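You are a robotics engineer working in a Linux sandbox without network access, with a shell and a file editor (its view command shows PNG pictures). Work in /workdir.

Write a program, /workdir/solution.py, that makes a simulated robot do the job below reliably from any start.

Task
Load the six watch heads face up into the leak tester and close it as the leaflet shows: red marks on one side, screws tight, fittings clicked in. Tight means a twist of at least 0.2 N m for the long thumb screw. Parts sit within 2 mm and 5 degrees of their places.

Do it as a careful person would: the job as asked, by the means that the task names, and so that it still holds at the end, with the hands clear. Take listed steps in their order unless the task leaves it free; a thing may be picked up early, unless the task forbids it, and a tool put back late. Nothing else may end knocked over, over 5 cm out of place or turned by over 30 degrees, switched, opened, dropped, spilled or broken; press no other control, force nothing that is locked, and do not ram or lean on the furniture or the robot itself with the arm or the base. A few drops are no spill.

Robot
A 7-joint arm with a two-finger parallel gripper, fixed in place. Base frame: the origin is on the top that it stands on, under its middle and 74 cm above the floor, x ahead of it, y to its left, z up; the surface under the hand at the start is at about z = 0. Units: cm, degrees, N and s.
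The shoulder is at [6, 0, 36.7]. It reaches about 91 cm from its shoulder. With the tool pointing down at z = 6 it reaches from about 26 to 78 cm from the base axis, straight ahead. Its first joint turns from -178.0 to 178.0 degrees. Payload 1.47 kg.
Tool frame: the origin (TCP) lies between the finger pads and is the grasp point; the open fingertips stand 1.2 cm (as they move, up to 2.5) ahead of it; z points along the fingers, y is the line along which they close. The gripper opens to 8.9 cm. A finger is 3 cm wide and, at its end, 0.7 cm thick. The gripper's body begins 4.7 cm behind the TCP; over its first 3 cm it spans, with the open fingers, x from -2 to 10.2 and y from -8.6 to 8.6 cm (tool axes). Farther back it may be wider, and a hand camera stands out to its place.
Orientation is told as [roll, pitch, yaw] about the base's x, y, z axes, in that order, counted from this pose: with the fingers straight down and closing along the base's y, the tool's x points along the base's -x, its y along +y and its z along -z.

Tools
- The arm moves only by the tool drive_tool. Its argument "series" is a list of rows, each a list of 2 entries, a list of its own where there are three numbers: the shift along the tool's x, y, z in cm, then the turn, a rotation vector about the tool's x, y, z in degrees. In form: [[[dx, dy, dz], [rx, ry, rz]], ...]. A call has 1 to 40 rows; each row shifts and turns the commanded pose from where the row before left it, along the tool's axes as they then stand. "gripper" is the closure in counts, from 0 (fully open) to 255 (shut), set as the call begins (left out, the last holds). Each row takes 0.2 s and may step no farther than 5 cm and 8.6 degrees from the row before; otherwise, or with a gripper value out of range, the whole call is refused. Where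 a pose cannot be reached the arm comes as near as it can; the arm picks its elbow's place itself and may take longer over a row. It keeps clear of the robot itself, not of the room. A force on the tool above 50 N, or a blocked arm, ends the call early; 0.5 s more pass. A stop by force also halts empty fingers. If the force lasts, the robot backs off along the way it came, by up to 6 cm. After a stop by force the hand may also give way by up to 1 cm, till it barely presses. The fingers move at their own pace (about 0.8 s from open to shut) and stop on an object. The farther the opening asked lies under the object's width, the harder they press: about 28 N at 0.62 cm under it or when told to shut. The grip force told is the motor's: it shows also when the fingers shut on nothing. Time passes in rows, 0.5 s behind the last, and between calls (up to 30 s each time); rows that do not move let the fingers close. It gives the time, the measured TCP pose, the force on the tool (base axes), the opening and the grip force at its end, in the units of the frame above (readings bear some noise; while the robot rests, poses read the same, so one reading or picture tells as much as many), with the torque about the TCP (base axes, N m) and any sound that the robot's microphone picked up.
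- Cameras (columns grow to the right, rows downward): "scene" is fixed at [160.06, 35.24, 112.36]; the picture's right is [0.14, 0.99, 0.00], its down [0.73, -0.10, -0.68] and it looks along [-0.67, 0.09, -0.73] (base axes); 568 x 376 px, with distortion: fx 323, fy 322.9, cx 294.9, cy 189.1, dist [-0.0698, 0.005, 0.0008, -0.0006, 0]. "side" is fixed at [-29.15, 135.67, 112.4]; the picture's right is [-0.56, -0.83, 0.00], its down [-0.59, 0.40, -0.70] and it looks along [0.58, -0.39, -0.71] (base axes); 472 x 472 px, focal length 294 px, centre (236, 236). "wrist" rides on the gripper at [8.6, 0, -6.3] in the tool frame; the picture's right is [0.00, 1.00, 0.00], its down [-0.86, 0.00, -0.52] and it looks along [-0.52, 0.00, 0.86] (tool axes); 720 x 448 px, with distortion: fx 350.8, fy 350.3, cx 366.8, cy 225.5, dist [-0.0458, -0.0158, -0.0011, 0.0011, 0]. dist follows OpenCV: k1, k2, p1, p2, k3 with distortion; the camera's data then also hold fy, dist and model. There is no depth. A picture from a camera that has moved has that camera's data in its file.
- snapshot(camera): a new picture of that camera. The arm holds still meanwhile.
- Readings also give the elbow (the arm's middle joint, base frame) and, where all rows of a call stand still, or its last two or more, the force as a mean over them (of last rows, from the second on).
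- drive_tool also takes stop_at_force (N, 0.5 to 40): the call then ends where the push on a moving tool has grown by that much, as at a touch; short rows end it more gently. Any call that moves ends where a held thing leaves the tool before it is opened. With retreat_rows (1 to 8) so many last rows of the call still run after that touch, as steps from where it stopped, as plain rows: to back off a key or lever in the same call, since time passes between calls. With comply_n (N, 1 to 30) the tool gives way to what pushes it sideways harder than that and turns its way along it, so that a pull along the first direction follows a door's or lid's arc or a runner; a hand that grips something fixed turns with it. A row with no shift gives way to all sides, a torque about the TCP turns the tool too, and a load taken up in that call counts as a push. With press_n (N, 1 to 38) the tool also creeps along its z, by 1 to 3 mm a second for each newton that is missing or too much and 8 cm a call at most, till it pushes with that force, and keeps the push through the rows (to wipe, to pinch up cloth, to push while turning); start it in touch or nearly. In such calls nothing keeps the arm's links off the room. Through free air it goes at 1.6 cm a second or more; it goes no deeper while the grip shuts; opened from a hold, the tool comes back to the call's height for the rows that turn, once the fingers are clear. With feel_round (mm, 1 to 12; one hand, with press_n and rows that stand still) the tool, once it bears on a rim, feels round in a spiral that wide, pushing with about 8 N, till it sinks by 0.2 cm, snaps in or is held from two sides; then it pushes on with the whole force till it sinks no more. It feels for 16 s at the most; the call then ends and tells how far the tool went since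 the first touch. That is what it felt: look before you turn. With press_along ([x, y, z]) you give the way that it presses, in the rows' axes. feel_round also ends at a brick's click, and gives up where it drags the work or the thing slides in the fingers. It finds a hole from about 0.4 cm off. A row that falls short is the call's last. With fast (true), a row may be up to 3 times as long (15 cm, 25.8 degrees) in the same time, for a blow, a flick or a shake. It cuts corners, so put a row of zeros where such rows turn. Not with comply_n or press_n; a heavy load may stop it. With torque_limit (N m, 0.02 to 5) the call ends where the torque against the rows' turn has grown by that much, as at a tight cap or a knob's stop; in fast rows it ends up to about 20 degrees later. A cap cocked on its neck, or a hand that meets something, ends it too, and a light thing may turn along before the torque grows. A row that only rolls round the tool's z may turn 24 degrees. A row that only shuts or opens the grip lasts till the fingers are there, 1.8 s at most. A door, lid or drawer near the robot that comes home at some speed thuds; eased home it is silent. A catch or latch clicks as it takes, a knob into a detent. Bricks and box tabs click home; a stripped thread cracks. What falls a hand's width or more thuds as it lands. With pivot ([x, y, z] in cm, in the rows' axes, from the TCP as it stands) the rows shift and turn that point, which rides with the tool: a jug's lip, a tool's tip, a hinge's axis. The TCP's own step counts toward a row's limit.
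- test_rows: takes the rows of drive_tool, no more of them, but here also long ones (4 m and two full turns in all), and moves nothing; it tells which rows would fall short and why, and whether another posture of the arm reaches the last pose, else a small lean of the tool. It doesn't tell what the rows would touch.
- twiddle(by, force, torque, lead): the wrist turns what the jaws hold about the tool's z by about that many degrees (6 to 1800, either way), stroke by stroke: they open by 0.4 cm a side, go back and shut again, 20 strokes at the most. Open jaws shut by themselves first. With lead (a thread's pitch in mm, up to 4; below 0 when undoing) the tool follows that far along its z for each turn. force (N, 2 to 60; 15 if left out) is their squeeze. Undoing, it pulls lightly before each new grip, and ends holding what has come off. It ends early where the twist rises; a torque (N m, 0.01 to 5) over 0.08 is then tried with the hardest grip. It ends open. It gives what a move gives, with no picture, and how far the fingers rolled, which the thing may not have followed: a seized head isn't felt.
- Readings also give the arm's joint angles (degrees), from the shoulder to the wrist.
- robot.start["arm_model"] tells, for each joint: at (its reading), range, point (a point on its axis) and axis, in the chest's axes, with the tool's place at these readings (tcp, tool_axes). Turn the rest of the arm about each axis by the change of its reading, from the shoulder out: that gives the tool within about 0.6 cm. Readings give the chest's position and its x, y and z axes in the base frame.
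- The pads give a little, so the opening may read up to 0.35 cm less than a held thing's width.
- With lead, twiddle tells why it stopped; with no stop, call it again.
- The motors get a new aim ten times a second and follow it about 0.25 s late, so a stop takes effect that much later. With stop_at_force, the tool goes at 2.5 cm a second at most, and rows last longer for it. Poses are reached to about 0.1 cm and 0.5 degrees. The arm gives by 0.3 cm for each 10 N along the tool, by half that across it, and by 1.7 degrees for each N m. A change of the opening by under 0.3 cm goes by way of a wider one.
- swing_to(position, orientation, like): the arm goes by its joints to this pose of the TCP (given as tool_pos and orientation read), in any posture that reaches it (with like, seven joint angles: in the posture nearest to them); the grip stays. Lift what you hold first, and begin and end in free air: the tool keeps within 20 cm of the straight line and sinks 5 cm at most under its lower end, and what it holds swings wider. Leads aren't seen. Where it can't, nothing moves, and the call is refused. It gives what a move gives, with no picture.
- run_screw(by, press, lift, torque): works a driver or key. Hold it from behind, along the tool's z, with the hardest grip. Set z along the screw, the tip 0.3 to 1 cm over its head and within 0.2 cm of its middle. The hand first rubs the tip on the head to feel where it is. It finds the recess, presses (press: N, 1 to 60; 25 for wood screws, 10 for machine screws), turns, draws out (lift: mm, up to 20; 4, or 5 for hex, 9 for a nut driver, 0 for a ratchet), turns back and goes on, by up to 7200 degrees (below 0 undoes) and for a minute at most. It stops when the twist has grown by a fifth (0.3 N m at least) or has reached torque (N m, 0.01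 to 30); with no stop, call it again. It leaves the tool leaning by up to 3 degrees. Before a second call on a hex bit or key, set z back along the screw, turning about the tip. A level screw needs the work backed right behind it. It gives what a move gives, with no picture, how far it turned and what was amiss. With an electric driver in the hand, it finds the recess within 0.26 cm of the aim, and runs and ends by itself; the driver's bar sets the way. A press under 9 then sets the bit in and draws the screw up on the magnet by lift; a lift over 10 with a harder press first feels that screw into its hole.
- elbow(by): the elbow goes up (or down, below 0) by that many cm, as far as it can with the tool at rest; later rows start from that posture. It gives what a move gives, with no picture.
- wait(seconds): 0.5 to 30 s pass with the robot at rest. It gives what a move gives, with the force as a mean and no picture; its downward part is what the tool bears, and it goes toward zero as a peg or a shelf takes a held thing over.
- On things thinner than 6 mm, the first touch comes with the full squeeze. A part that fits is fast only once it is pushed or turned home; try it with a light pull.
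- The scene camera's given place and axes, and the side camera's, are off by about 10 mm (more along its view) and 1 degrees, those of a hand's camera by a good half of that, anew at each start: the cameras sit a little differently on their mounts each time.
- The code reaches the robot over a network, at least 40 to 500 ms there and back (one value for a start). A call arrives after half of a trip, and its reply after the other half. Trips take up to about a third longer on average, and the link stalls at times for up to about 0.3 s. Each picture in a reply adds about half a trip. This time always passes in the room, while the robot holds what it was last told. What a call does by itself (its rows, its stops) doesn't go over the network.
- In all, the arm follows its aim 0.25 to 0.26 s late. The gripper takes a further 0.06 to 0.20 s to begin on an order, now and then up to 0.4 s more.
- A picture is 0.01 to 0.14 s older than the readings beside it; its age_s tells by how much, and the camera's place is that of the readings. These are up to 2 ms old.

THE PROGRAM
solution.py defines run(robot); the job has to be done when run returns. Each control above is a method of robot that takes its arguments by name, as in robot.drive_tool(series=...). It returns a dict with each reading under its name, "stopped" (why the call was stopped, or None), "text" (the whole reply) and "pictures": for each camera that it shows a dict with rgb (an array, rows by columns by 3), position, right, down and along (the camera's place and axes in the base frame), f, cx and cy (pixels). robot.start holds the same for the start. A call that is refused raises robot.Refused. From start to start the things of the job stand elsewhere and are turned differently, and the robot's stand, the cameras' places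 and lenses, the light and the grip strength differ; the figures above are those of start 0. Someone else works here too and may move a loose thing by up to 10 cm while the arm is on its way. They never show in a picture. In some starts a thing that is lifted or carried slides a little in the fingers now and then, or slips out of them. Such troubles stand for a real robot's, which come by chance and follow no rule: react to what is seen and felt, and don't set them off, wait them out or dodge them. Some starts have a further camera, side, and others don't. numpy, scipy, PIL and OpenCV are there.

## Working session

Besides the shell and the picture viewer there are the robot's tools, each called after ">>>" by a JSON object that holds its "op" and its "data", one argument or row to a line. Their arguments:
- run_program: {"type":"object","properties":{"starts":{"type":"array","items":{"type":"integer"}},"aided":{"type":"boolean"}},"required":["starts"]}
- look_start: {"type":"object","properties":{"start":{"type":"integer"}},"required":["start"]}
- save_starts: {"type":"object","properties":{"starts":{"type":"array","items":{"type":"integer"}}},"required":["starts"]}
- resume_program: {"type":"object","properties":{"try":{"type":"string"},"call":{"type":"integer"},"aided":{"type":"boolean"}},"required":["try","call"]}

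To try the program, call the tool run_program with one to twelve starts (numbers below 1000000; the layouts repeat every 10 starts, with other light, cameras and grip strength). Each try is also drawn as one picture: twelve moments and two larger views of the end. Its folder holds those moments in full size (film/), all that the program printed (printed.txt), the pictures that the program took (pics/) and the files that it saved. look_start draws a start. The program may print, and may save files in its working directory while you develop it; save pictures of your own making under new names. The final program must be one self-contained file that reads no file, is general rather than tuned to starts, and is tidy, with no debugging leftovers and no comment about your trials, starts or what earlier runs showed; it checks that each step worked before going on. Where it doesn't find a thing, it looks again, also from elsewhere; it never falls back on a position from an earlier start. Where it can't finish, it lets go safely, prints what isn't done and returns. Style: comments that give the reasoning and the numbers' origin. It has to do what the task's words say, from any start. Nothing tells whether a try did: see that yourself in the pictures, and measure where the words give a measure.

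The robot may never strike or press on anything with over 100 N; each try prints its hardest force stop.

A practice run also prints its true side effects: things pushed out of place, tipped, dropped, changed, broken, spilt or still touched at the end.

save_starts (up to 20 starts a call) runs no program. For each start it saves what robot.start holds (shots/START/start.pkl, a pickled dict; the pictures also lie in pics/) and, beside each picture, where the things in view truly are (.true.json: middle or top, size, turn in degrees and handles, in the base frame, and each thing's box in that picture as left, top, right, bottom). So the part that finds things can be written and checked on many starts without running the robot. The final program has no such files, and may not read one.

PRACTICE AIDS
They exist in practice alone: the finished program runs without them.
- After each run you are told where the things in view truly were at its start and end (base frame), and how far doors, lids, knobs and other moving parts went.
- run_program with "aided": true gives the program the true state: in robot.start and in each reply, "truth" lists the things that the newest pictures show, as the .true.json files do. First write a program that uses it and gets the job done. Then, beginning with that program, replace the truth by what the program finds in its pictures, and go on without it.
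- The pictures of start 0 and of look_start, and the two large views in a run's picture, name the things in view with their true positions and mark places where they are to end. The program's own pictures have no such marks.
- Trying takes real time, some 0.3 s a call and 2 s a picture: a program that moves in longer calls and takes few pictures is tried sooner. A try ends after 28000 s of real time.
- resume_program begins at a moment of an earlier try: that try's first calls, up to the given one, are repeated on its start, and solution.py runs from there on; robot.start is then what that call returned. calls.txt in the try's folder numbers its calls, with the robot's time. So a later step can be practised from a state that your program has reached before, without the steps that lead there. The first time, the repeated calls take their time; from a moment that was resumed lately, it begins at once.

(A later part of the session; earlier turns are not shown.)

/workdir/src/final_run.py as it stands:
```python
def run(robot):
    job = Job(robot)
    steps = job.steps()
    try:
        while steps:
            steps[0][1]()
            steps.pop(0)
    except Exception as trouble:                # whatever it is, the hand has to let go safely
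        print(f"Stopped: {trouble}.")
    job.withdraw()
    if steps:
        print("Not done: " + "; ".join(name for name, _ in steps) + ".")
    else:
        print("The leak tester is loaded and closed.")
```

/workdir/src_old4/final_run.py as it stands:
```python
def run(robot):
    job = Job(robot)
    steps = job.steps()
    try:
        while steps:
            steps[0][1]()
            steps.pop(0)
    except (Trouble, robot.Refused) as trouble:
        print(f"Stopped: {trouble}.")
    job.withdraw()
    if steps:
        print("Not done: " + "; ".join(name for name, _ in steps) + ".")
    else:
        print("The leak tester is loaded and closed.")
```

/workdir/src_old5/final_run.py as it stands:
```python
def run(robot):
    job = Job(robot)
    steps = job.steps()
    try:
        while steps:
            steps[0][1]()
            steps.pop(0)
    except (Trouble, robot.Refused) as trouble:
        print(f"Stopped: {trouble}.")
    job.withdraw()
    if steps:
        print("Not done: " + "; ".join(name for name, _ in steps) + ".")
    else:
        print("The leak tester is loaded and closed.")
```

>>> {"op": "run_program", "data": {
  "starts": [100,101,102,103,104,105,106,107,108,109],
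  "aided": false
}}

```text
start 100: the program ran to its end; ended at 1592 s after 542 calls; force stops 0; side effects: none; picture: runs/036_start100/film.png
truly, at the start (base frame, cm): round watch rack middle [86.5, 3.1, 1.8], turned 178.0 degrees; round watch rack middle [72.1, 3.6, 1.8], turned 178.0 degrees; clear chamber tube middle [70.5, -10.9, 3.1], turned 178.0 degrees; blue chamber lid middle [86.1, -11.5, 2.2], turned 178.0 degrees; sealed watch head middle [35.6, 5.9, 1.5], turned -109.0 degrees; sealed watch head middle [28.1, 5.8, 1.5], turned -86.0 degrees; sealed watch head middle [20.6, 5.7, 1.5], turned -63.0 degrees; sealed watch head middle [35.7, -1.1, 1.5], turned -40.0 degrees; sealed watch head middle [28.2, -1.2, 1.5], turned -17.0 degrees; sealed watch head middle [20.7, -1.3, 1.5], turned 6.0 degrees; long thumb screw middle [36.7, -15.8, 4.4], turned -179.0 degrees; long thumb screw middle [31.1, -15.9, 4.4], turned -179.0 degrees; long thumb screw middle [25.5, -16.0, 4.4], turned -179.0 degrees; long thumb screw middle [19.9, -16.0, 4.4], turned -179.0 degrees; pressure gauge middle [28.3, -8.9, 2.4], turned -179.0 degrees; red bleed valve middle [35.8, -8.8, 2.3], turned -179.0 degrees
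truly, at the end (base frame, cm): round watch rack middle [50.9, -9.0, 4.2], turned -180.0 degrees; round watch rack middle [50.9, -9.0, 2.4], turned -180.0 degrees; clear chamber tube middle [50.9, -9.0, 3.7], turned -173.0 degrees; blue chamber lid middle [50.9, -9.0, 7.2], turned 179.0 degrees; sealed watch head middle [51.0, -12.0, 2.0], turned 180.0 degrees; sealed watch head middle [48.5, -7.6, 3.8], turned -96.0 degrees; sealed watch head middle [53.3, -7.6, 3.8], turned -73.0 degrees; sealed watch head middle [48.5, -7.7, 2.0], turned -51.0 degrees; sealed watch head middle [53.4, -7.7, 2.0], turned 13.0 degrees; sealed watch head middle [50.8, -11.8, 3.8], turned -75.0 degrees; long thumb screw middle [45.5, -14.4, 5.2], turned -167.0 degrees; long thumb screw middle [56.4, -3.7, 5.2], turned 137.0 degrees; long thumb screw middle [45.6, -3.6, 5.2], turned -176.0 degrees; long thumb screw middle [56.3, -14.4, 5.2], turned -171.0 degrees; pressure gauge middle [50.9, -9.0, 9.5], turned -153.0 degrees; red bleed valve middle [54.9, -9.1, 8.8], turned -121.0 degrees
The leak tester is loaded and closed.

start 101: the program ran to its end; ended at 1585 s after 512 calls; force stops 0; side effects: none; picture: runs/036_start101/film.png
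truly, at the start (base frame, cm): round watch rack middle [-1.4, -47.3, 1.8], turned -6.0 degrees; round watch rack middle [12.9, -48.7, 1.8], turned -6.0 degrees; clear chamber tube middle [15.4, -34.3, 3.1], turned -6.0 degrees; blue chamber lid middle [-0.1, -32.8, 2.2], turned -6.0 degrees; sealed watch head middle [51.6, -51.1, 1.5], turned 67.0 degrees; sealed watch head middle [59.1, -51.5, 1.5], turned 90.0 degrees; sealed watch head middle [66.6, -51.8, 1.5], turned 113.0 degrees; sealed watch head middle [51.9, -44.1, 1.5], turned 136.0 degrees; sealed watch head middle [59.4, -44.5, 1.5], turned 159.0 degrees; sealed watch head middle [66.9, -44.8, 1.5], turned -178.0 degrees; long thumb screw middle [51.8, -29.4, 4.4], turned -3.0 degrees; long thumb screw middle [57.4, -29.6, 4.4], turned -3.0 degrees; long thumb screw middle [63.0, -29.9, 4.4], turned -3.0 degrees; long thumb screw middle [68.6, -30.2, 4.4], turned -3.0 degrees; pressure gauge middle [59.8, -36.8, 2.4], turned -3.0 degrees; red bleed valve middle [52.3, -36.4, 2.3], turned -3.0 degrees
truly, at the end (base frame, cm): round watch rack middle [33.9, -35.9, 4.2], turned 0.0 degrees; round watch rack middle [33.9, -35.9, 2.4], turned 0.0 degrees; clear chamber tube middle [33.9, -36.0, 3.7], turned 9.0 degrees; blue chamber lid middle [33.9, -35.9, 7.2], turned 0.0 degrees; sealed watch head middle [36.5, -37.3, 2.0], turned 107.0 degrees; sealed watch head middle [31.5, -37.3, 3.8], turned 20.0 degrees; sealed watch head middle [34.0, -33.0, 3.8], turned -137.0 degrees; sealed watch head middle [31.4, -37.3, 2.0], turned 56.0 degrees; sealed watch head middle [33.9, -33.1, 2.0], turned 108.0 degrees; sealed watch head middle [36.4, -37.3, 3.8], turned 170.0 degrees; long thumb screw middle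 [39.3, -30.6, 5.2], turned -9.0 degrees; long thumb screw middle [28.5, -41.4, 5.2], turned -96.0 degrees; long thumb screw middle [39.3, -41.4, 5.2], turned -62.0 degrees; long thumb screw middle [28.5, -30.6, 5.2], turned -63.0 degrees; pressure gauge middle [33.9, -36.0, 9.6], turned 16.0 degrees; red bleed valve middle [29.9, -36.0, 8.9], turned 7.0 degrees
The leak tester is loaded and closed.

start 102: the program ran to its end; ended at 1344 s after 499 calls; force stops 0; side effects: none; picture: runs/036_start102/film.png
truly, at the start (base frame, cm): round watch rack middle [0.7, -46.5, 1.8], turned 1.0 degrees; round watch rack middle [15.1, -46.3, 1.8], turned 1.0 degrees; clear chamber tube middle [15.9, -31.7, 3.1], turned 1.0 degrees; blue chamber lid middle [0.3, -31.9, 2.2], turned 1.0 degrees; sealed watch head middle [51.8, -50.7, 1.5], turned 68.0 degrees; sealed watch head middle [59.3, -51.1, 1.5], turned 91.0 degrees; sealed watch head middle [66.7, -51.4, 1.5], turned 114.0 degrees; sealed watch head middle [52.1, -43.8, 1.5], turned 137.0 degrees; sealed watch head middle [59.5, -44.1, 1.5], turned 160.0 degrees; sealed watch head middle [67.0, -44.4, 1.5], turned -177.0 degrees; long thumb screw middle [51.8, -29.0, 4.4], turned -2.0 degrees; long thumb screw middle [57.4, -29.3, 4.4], turned -2.0 degrees; long thumb screw middle [63.0, -29.5, 4.4], turned -2.0 degrees; long thumb screw middle [68.6, -29.7, 4.4], turned -2.0 degrees; pressure gauge middle [59.9, -36.4, 2.4], turned -2.0 degrees; red bleed valve middle [52.4, -36.1, 2.3], turned -2.0 degrees
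truly, at the end (base frame, cm): round watch rack middle [34.0, -36.0, 4.2], turned -1.0 degrees; round watch rack middle [34.0, -36.0, 2.4], turned 0.0 degrees; clear chamber tube middle [34.1, -36.0, 3.7], turned 0.0 degrees; blue chamber lid middle [34.0, -36.1, 7.2], turned 0.0 degrees; sealed watch head middle [31.5, -37.3, 2.0], turned -2.0 degrees; long thumb screw middle [39.4, -30.6, 5.2], turned -7.0 degrees; long thumb screw middle [28.6, -41.4, 5.2], turned -88.0 degrees; long thumb screw middle [39.4, -41.4, 5.2], turned -44.0 degrees; long thumb screw middle [28.6, -30.6, 5.2], turned -46.0 degrees; pressure gauge middle [34.0, -36.1, 9.5], turned 28.0 degrees; red bleed valve middle [30.0, -36.1, 8.8], turned -53.0 degrees; black hand pump middle [38.0, -36.1, 11.4], turned 8.0 degrees; leak tester base middle [34.0, -36.0, 1.2], turned 0.0 degrees; leak tester leaflet middle [40.9, -9.5, 13.3], turned 3.0 degrees; fittings board middle [59.7, -40.9, 3.2], turned -2.0 degrees; chamber parts board middle [7.8, -38.6, 0.3], turned 1.0 degrees
The leak tester is loaded and closed.

start 103: the program ran to its end; ended at 1343 s after 485 calls; force stops 0; side effects: none; picture: runs/036_start103/film.png
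truly, at the start (base frame, cm): round watch rack middle [86.7, 3.6, 1.8], turned 179.0 degrees; round watch rack middle [72.3, 3.9, 1.8], turned 179.0 degrees; clear chamber tube middle [71.0, -10.6, 3.1], turned 179.0 degrees; blue chamber lid middle [86.6, -11.0, 2.2], turned 179.0 degrees; sealed watch head middle [35.0, 5.2, 1.5], turned -110.0 degrees; sealed watch head middle [27.5, 5.2, 1.5], turned -87.0 degrees; sealed watch head middle [20.0, 5.2, 1.5], turned -64.0 degrees; sealed watch head middle [35.0, -1.8, 1.5], turned -41.0 degrees; sealed watch head middle [27.5, -1.8, 1.5], turned -18.0 degrees; sealed watch head middle [20.0, -1.8, 1.5], turned 5.0 degrees; long thumb screw middle [35.9, -16.5, 4.4], turned -180.0 degrees; long thumb screw middle [30.3, -16.5, 4.4], turned -180.0 degrees; long thumb screw middle [24.7, -16.5, 4.4], turned -180.0 degrees; long thumb screw middle [19.1, -16.5, 4.4], turned -180.0 degrees; pressure gauge middle [27.5, -9.5, 2.4], turned -180.0 degrees; red bleed valve middle [35.0, -9.5, 2.3], turned -180.0 degrees
truly, at the end (base frame, cm): round watch rack middle [51.0, -9.1, 4.2], turned 179.0 degrees; round watch rack middle [51.0, -9.0, 2.4], turned 179.0 degrees; clear chamber tube middle [51.1, -9.0, 3.7], turned -179.0 degrees; blue chamber lid middle [51.1, -9.0, 7.2], turned 180.0 degrees; sealed watch head middle [50.9, -11.9, 2.0], turned 179.0 degrees; sealed watch head middle [48.6, -7.7, 3.8], turned -101.0 degrees; sealed watch head middle [53.5, -7.8, 3.8], turned -73.0 degrees; sealed watch head middle [48.5, -7.6, 2.0], turned -52.0 degrees; sealed watch head middle [53.6, -7.6, 2.0], turned 12.0 degrees; sealed watch head middle [51.0, -11.9, 3.8], turned -76.0 degrees; long thumb screw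 middle [45.6, -14.4, 5.2], turned -164.0 degrees; long thumb screw middle [56.4, -3.6, 5.2], turned 141.0 degrees; long thumb screw middle [45.6, -3.6, 5.2], turned -176.0 degrees; long thumb screw middle [56.4, -14.4, 5.2], turned -177.0 degrees; pressure gauge middle [51.1, -9.0, 9.5], turned -140.0 degrees; red bleed valve middle [55.1, -9.1, 8.9], turned -121.0 degrees
The leak tester is loaded and closed.

start 104: the program ran to its end; ended at 1741 s after 571 calls; force stops 0; side effects: none; picture: runs/036_start104/film.png
truly, at the start (base frame, cm): round watch rack middle [87.1, 0.7, 1.8], turned 179.0 degrees; round watch rack middle [72.7, 0.8, 1.8], turned 179.0 degrees; clear chamber tube middle [71.6, -13.8, 3.1], turned 179.0 degrees; blue chamber lid middle [87.2, -13.9, 2.2], turned 179.0 degrees; sealed watch head middle [35.4, 6.2, 1.5], turned -114.0 degrees; sealed watch head middle [27.9, 6.7, 1.5], turned -91.0 degrees; sealed watch head middle [20.4, 7.2, 1.5], turned -68.0 degrees; sealed watch head middle [34.9, -0.8, 1.5], turned -45.0 degrees; sealed watch head middle [27.4, -0.3, 1.5], turned -22.0 degrees; sealed watch head middle [19.9, 0.2, 1.5], turned 1.0 degrees; long thumb screw middle [34.9, -15.5, 4.4], turned 176.0 degrees; long thumb screw middle [29.3, -15.1, 4.4], turned 176.0 degrees; pressure gauge middle [26.9, -8.0, 2.4], turned 176.0 degrees; red bleed valve middle [34.4, -8.4, 2.3], turned 176.0 degrees; black hand pump middle [19.5, -7.5, 4.8], turned 176.0 degrees
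truly, at the end (base frame, cm): round watch rack middle [50.9, -9.0, 4.2], turned 58.0 degrees; round watch rack middle [50.9, -9.1, 2.4], turned -179.0 degrees; clear chamber tube middle [50.9, -9.1, 3.7], turned -172.0 degrees; blue chamber lid middle [51.0, -9.1, 7.2], turned -180.0 degrees; long thumb screw middle [45.5, -14.5, 5.2], turned -168.0 degrees; long thumb screw middle [56.3, -3.7, 5.2], turned 128.0 degrees; long thumb screw middle [45.5, -3.7, 5.2], turned 173.0 degrees; long thumb screw middle [56.3, -14.5, 5.2], turned -176.0 degrees; pressure gauge middle [51.0, -9.1, 9.5], turned 178.0 degrees; red bleed valve middle [55.0, -9.1, 8.9], turned -131.0 degrees; black hand pump middle [47.0, -9.1, 11.4], turned 179.0 degrees; leak tester base middle [50.9, -9.1, 1.2], turned -180.0 degrees; leak tester leaflet middle [52.7, -39.6, 13.3], turned -171.0 degrees; fittings board middle [27.2, -3.6, 3.2], turned 176.0 degrees; chamber parts board middle [79.9, -7.0, 0.3], turned 179.0 degrees
The leak tester is loaded and closed.

start 105: the program ran to its end; ended at 1802 s after 1055 calls; force stops 0; side effects: pressed on batch sheet with the arm or base; picture: runs/036_start105/film.png
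truly, at the start (base frame, cm): round watch rack middle [45.8, -61.4, 1.8], turned 93.0 degrees; round watch rack middle [45.1, -47.0, 1.8], turned 93.0 degrees; clear chamber tube middle [30.5, -46.7, 3.1], turned 93.0 degrees; blue chamber lid middle [31.2, -62.3, 2.2], turned 93.0 degrees; sealed watch head middle [51.8, -8.9, 1.5], turned 162.0 degrees; sealed watch head middle [51.5, -1.4, 1.5], turned -175.0 degrees; sealed watch head middle [51.2, 6.0, 1.5], turned -152.0 degrees; sealed watch head middle [44.8, -9.2, 1.5], turned -129.0 degrees; sealed watch head middle [44.5, -1.7, 1.5], turned -106.0 degrees; sealed watch head middle [44.2, 5.8, 1.5], turned -83.0 degrees; long thumb screw middle [30.2, -10.8, 4.4], turned 92.0 degrees; long thumb screw middle [29.9, -5.2, 4.4], turned 92.0 degrees; long thumb screw middle [29.7, 0.4, 4.4], turned 92.0 degrees; long thumb screw middle [29.4, 6.0, 4.4], turned 92.0 degrees; pressure gauge middle [36.8, -2.1, 2.4], turned 92.0 degrees; red bleed valve middle [37.1, -9.6, 2.3], turned 92.0 degrees
truly, at the end (base frame, cm): round watch rack middle [26.4, -20.7, 4.5], turned 93.0 degrees; round watch rack middle [26.4, -20.6, 2.7], turned 93.0 degrees; clear chamber tube middle [26.4, -20.6, 4.0], turned 140.0 degrees; blue chamber lid middle [26.4, -20.8, 7.5], turned 93.0 degrees; sealed watch head middle [27.9, -22.9, 2.2], turned 136.0 degrees; sealed watch head middle [23.6, -21.0, 4.1], turned 141.0 degrees; sealed watch head middle [27.4, -18.2, 4.4], turned 66.0 degrees; sealed watch head middle [23.6, -20.7, 2.3], turned -82.0 degrees; sealed watch head middle [27.6, -18.1, 2.4], turned 138.0 degrees; sealed watch head middle [27.9, -23.1, 4.0], turned -141.0 degrees; long thumb screw middle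 [20.8, -15.6, 5.8], turned 5.0 degrees; long thumb screw middle [32.1, -25.9, 5.9], turned 70.0 degrees; long thumb screw middle [31.6, -15.1, 6.4], turned 66.0 degrees; long thumb screw middle [21.3, -26.4, 5.9], turned 32.0 degrees; pressure gauge middle [36.5, -1.4, 2.4], turned 91.0 degrees; red bleed valve middle [36.6, -8.9, 2.3], turned 91.0 degrees
Stopped: the hand was stopped on its way.
Not done: tightening the screws; the pump; the bleed valve; the gauge.

start 106: the program ran to its end; ended at 1470 s after 535 calls; force stops 0; side effects: none; picture: runs/036_start106/film.png
truly, at the start (base frame, cm): round watch rack middle [84.9, 1.5, 1.8], turned -178.0 degrees; round watch rack middle [70.5, 1.0, 1.8], turned -178.0 degrees; clear chamber tube middle [70.0, -13.6, 3.1], turned -178.0 degrees; blue chamber lid middle [85.6, -13.1, 2.2], turned -178.0 degrees; sealed watch head middle [35.0, 5.2, 1.5], turned -110.0 degrees; sealed watch head middle [27.5, 5.2, 1.5], turned -87.0 degrees; sealed watch head middle [20.0, 5.2, 1.5], turned -64.0 degrees; sealed watch head middle [35.0, -1.8, 1.5], turned -41.0 degrees; sealed watch head middle [27.5, -1.8, 1.5], turned -18.0 degrees; sealed watch head middle [20.0, -1.8, 1.5], turned 5.0 degrees; long thumb screw middle [35.9, -16.5, 4.4], turned -180.0 degrees; long thumb screw middle [30.3, -16.5, 4.4], turned -180.0 degrees; long thumb screw middle [24.7, -16.5, 4.4], turned -180.0 degrees; pressure gauge middle [27.5, -9.5, 2.4], turned -180.0 degrees; red bleed valve middle [35.0, -9.5, 2.3], turned -180.0 degrees; black hand pump middle [20.0, -9.5, 4.8], turned -180.0 degrees
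truly, at the end (base frame, cm): round watch rack middle [50.9, -9.1, 4.2], turned -179.0 degrees; round watch rack middle [51.0, -9.0, 2.4], turned 180.0 degrees; clear chamber tube middle [50.9, -9.0, 3.7], turned -168.0 degrees; blue chamber lid middle [51.0, -9.0, 7.2], turned -179.0 degrees; sealed watch head middle [48.5, -7.7, 3.8], turned -96.0 degrees; sealed watch head middle [53.3, -7.6, 3.8], turned -64.0 degrees; sealed watch head middle [48.4, -7.7, 2.0], turned -52.0 degrees; sealed watch head middle [53.3, -7.6, 2.0], turned -157.0 degrees; sealed watch head middle [50.9, -12.0, 3.8], turned -62.0 degrees; long thumb screw middle [45.6, -14.4, 5.2], turned -163.0 degrees; long thumb screw middle [56.4, -3.6, 5.2], turned 139.0 degrees; long thumb screw middle [45.6, -3.6, 5.2], turned -180.0 degrees; long thumb screw middle [56.4, -14.4, 5.2], turned -179.0 degrees; pressure gauge middle [51.0, -9.0, 9.5], turned -138.0 degrees; red bleed valve middle [54.9, -8.9, 8.9], turned -121.0 degrees; black hand pump middle [47.0, -9.1, 11.4], turned -157.0 degrees
The leak tester is loaded and closed.

start 107: the program ran to its end; ended at 1647 s after 566 calls; force stops 0; side effects: none; picture: runs/036_start107/film.png
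truly, at the start (base frame, cm): round watch rack middle [76.0, -9.8, 1.8], turned 139.0 degrees; round watch rack middle [65.1, -0.4, 1.8], turned 139.0 degrees; clear chamber tube middle [54.8, -10.8, 3.1], turned 139.0 degrees; blue chamber lid middle [66.6, -21.0, 2.2], turned 139.0 degrees; sealed watch head middle [40.7, 31.8, 1.5], turned -155.0 degrees; sealed watch head middle [35.4, 37.1, 1.5], turned -132.0 degrees; sealed watch head middle [30.1, 42.4, 1.5], turned -109.0 degrees; sealed watch head middle [35.7, 26.9, 1.5], turned -86.0 degrees; sealed watch head middle [30.4, 32.2, 1.5], turned -63.0 degrees; sealed watch head middle [25.1, 37.5, 1.5], turned -40.0 degrees; long thumb screw middle [26.0, 15.8, 4.4], turned 135.0 degrees; long thumb screw middle [22.0, 19.8, 4.4], turned 135.0 degrees; long thumb screw middle [18.0, 23.8, 4.4], turned 135.0 degrees; long thumb screw middle [14.1, 27.7, 4.4], turned 135.0 degrees; pressure gauge middle [25.0, 26.7, 2.4], turned 135.0 degrees; red bleed valve middle [30.3, 21.4, 2.3], turned 135.0 degrees
truly, at the end (base frame, cm): round watch rack middle [43.9, 7.1, 4.2], turned 135.0 degrees; round watch rack middle [43.8, 7.1, 2.4], turned 135.0 degrees; clear chamber tube middle [43.8, 7.1, 3.7], turned 173.0 degrees; blue chamber lid middle [43.9, 7.1, 7.2], turned 135.0 degrees; long thumb screw middle [36.2, 7.1, 5.2], turned 91.0 degrees; long thumb screw middle [51.4, 7.0, 5.2], turned 20.0 degrees; long thumb screw middle [43.9, 14.7, 5.2], turned 73.0 degrees; long thumb screw middle [43.8, -0.6, 5.2], turned 25.0 degrees; pressure gauge middle [43.9, 7.1, 9.5], turned 59.0 degrees; red bleed valve middle [46.6, 4.3, 8.9], turned 66.0 degrees; black hand pump middle [41.1, 10.0, 11.4],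 turned 69.0 degrees; leak tester base middle [43.8, 7.1, 1.2], turned 135.0 degrees; leak tester leaflet middle [31.4, -22.5, 13.3], turned 150.0 degrees; fittings board middle [28.1, 30.0, 3.2], turned 135.0 degrees; chamber parts board middle [65.5, -11.0, 0.3], turned 139.0 degrees
The leak tester is loaded and closed.

start 108: the program ran to its end; ended at 358 s after 156 calls; force stops 0; side effects: none; picture: runs/036_start108/film.png
truly, at the start (base frame, cm): round watch rack middle [86.4, 3.3, 1.8], turned -179.0 degrees; round watch rack middle [72.0, 3.1, 1.8], turned -179.0 degrees; clear chamber tube middle [71.2, -11.5, 3.1], turned -179.0 degrees; blue chamber lid middle [86.8, -11.3, 2.2], turned -179.0 degrees; sealed watch head middle [34.1, 6.5, 1.5], turned -105.0 degrees; sealed watch head middle [26.6, 5.9, 1.5], turned -82.0 degrees; sealed watch head middle [19.2, 5.3, 1.5], turned -59.0 degrees; sealed watch head middle [34.7, -0.4, 1.5], turned -36.0 degrees; sealed watch head middle [27.2, -1.1, 1.5], turned -13.0 degrees; sealed watch head middle [19.7, -1.7, 1.5], turned 10.0 degrees; long thumb screw middle [36.8, -15.0, 4.4], turned -175.0 degrees; long thumb screw middle [31.2, -15.5, 4.4], turned -175.0 degrees; long thumb screw middle [25.6, -15.9, 4.4], turned -175.0 degrees; long thumb screw middle [20.1, -16.4, 4.4], turned -175.0 degrees; pressure gauge middle [27.9, -8.7, 2.4], turned -175.0 degrees; red bleed valve middle [35.3, -8.1, 2.3], turned -175.0 degrees
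truly, at the end (base frame, cm): round watch rack middle [86.4, 3.3, 1.8], turned -179.0 degrees; round watch rack middle [51.0, -9.0, 2.4], turned -180.0 degrees; clear chamber tube middle [71.2, -11.5, 3.1], turned -179.0 degrees; blue chamber lid middle [86.8, -11.3, 2.2], turned -179.0 degrees; sealed watch head middle [34.1, 6.5, 1.5], turned -105.0 degrees; sealed watch head middle [26.6, 5.9, 1.5], turned -82.0 degrees; sealed watch head middle [19.2, 5.3, 1.5], turned -59.0 degrees; sealed watch head middle [34.7, -0.4, 1.5], turned -36.0 degrees; sealed watch head middle [27.2, -1.1, 1.5], turned -13.0 degrees; sealed watch head middle [19.7, -1.7, 1.5], turned 10.0 degrees; long thumb screw middle [36.8, -15.0, 4.4], turned -175.0 degrees; long thumb screw middle [31.2, -15.5, 4.4], turned -175.0 degrees; long thumb screw middle [25.6, -15.9, 4.4], turned -175.0 degrees; long thumb screw middle [20.1, -16.4, 4.4], turned -175.0 degrees; pressure gauge middle [27.9, -8.7, 2.4], turned -175.0 degrees; red bleed valve middle [35.3, -8.1, 2.3], turned -175.0 degrees
Stopped: a watch rack is nowhere to be seen.
Not done: the lower rack and its three heads; the upper rack and its three heads; the tube; the lid; putting in the screws; tightening the screws; the pump; the bleed valve; the gauge.

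start 109: the program ran to its end; ended at 1558 s after 546 calls; force stops 0; side effects: none; picture: runs/036_start109/film.png
truly, at the start (base frame, cm): round watch rack middle [83.6, 2.0, 1.8], turned -170.0 degrees; round watch rack middle [69.4, -0.6, 1.8], turned -170.0 degrees; clear chamber tube middle [71.0, -15.1, 3.1], turned -170.0 degrees; blue chamber lid middle [86.4, -12.3, 2.2], turned -170.0 degrees; sealed watch head middle [36.1, 6.7, 1.5], turned -110.0 degrees; sealed watch head middle [28.6, 6.7, 1.5], turned -87.0 degrees; sealed watch head middle [21.1, 6.6, 1.5], turned -64.0 degrees; sealed watch head middle [36.2, -0.3, 1.5], turned -41.0 degrees; sealed watch head middle [28.7, -0.3, 1.5], turned -18.0 degrees; sealed watch head middle [21.2, -0.4, 1.5], turned 5.0 degrees; long thumb screw middle [37.1, -15.0, 4.4], turned -180.0 degrees; long thumb screw middle [31.5, -15.0, 4.4], turned -180.0 degrees; long thumb screw middle [25.9, -15.1, 4.4], turned -180.0 degrees; long thumb screw middle [20.3, -15.1, 4.4], turned -180.0 degrees; pressure gauge middle [28.7, -8.0, 2.4], turned -180.0 degrees; red bleed valve middle [36.2, -8.0, 2.3], turned -180.0 degrees
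truly, at the end (base frame, cm): round watch rack middle [51.0, -9.1, 4.2], turned 180.0 degrees; round watch rack middle [51.0, -9.1, 2.4], turned 180.0 degrees; clear chamber tube middle [51.0, -9.0, 3.7], turned -162.0 degrees; blue chamber lid middle [51.0, -9.1, 7.2], turned 180.0 degrees; sealed watch head middle [50.9, -11.9, 2.0], turned 170.0 degrees; sealed watch head middle [48.6, -7.7, 3.8], turned -107.0 degrees; sealed watch head middle [53.5, -7.6, 3.8], turned -70.0 degrees; sealed watch head middle [48.5, -7.6, 2.0], turned -51.0 degrees; sealed watch head middle [53.4, -7.6, 2.0], turned 12.0 degrees; sealed watch head middle [51.0, -12.0, 3.8], turned -85.0 degrees; long thumb screw middle [45.6, -14.4, 5.2], turned -174.0 degrees; long thumb screw middle [56.4, -3.6, 5.2], turned 135.0 degrees; long thumb screw middle [45.6, -3.6, 5.2], turned 174.0 degrees; long thumb screw middle [56.4, -14.4, 5.2], turned -170.0 degrees; pressure gauge middle [51.0, -9.1, 9.5], turned -170.0 degrees; red bleed valve middle [55.0, -9.1, 8.9], turned -104.0 degrees
The leak tester is loaded and closed.
```

View /workdir/runs/036_start105/film.png

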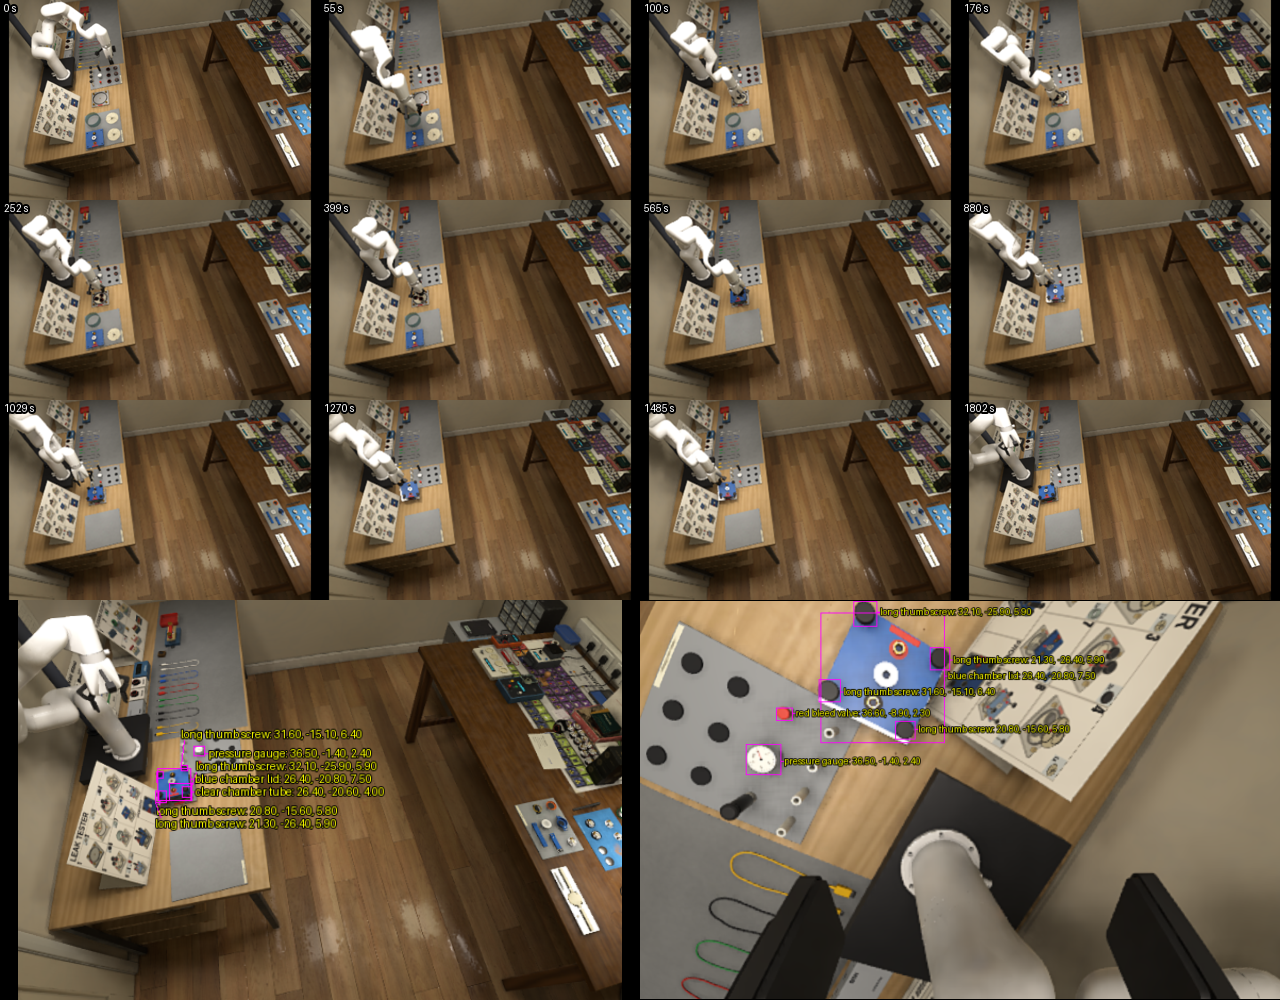

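View /workdir/runs/036_start108/film.png

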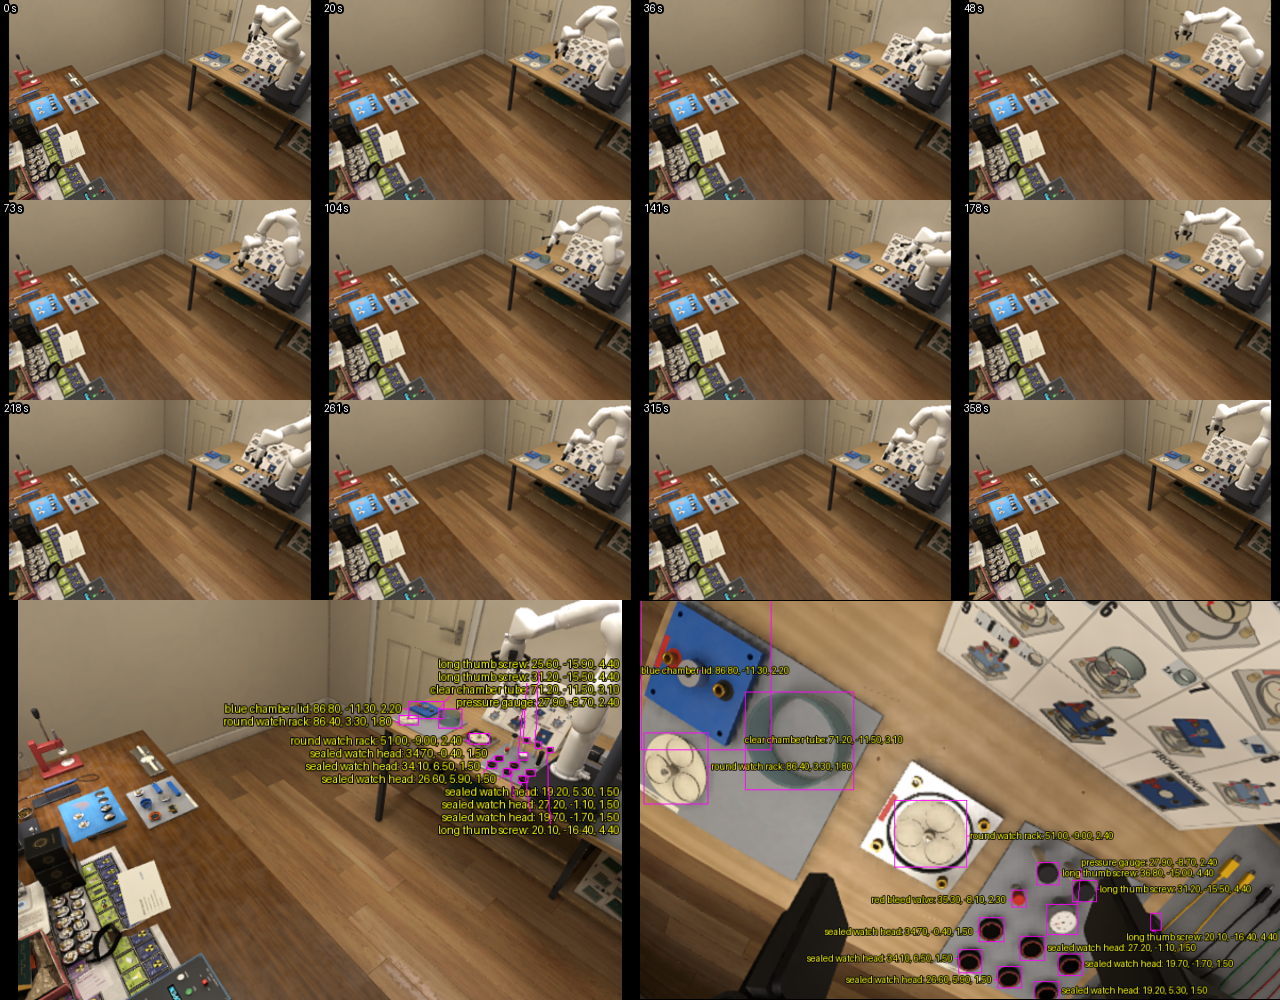

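```bash
cd /workdir && wc -l src/*.py final_run.py && cat src/p1_base.py
```

```text
   77 src/devtail.py
   14 src/final_run.py
  159 src/p1_base.py
  326 src/p2_vision.py
  220 src/p3_parts.py
  265 src/p4_arm.py
  300 src/p5_bench.py
  259 src/p6_job.py
  245 src/p7_job.py
 1865 totalwc: final_run.py: No such file or directory
```

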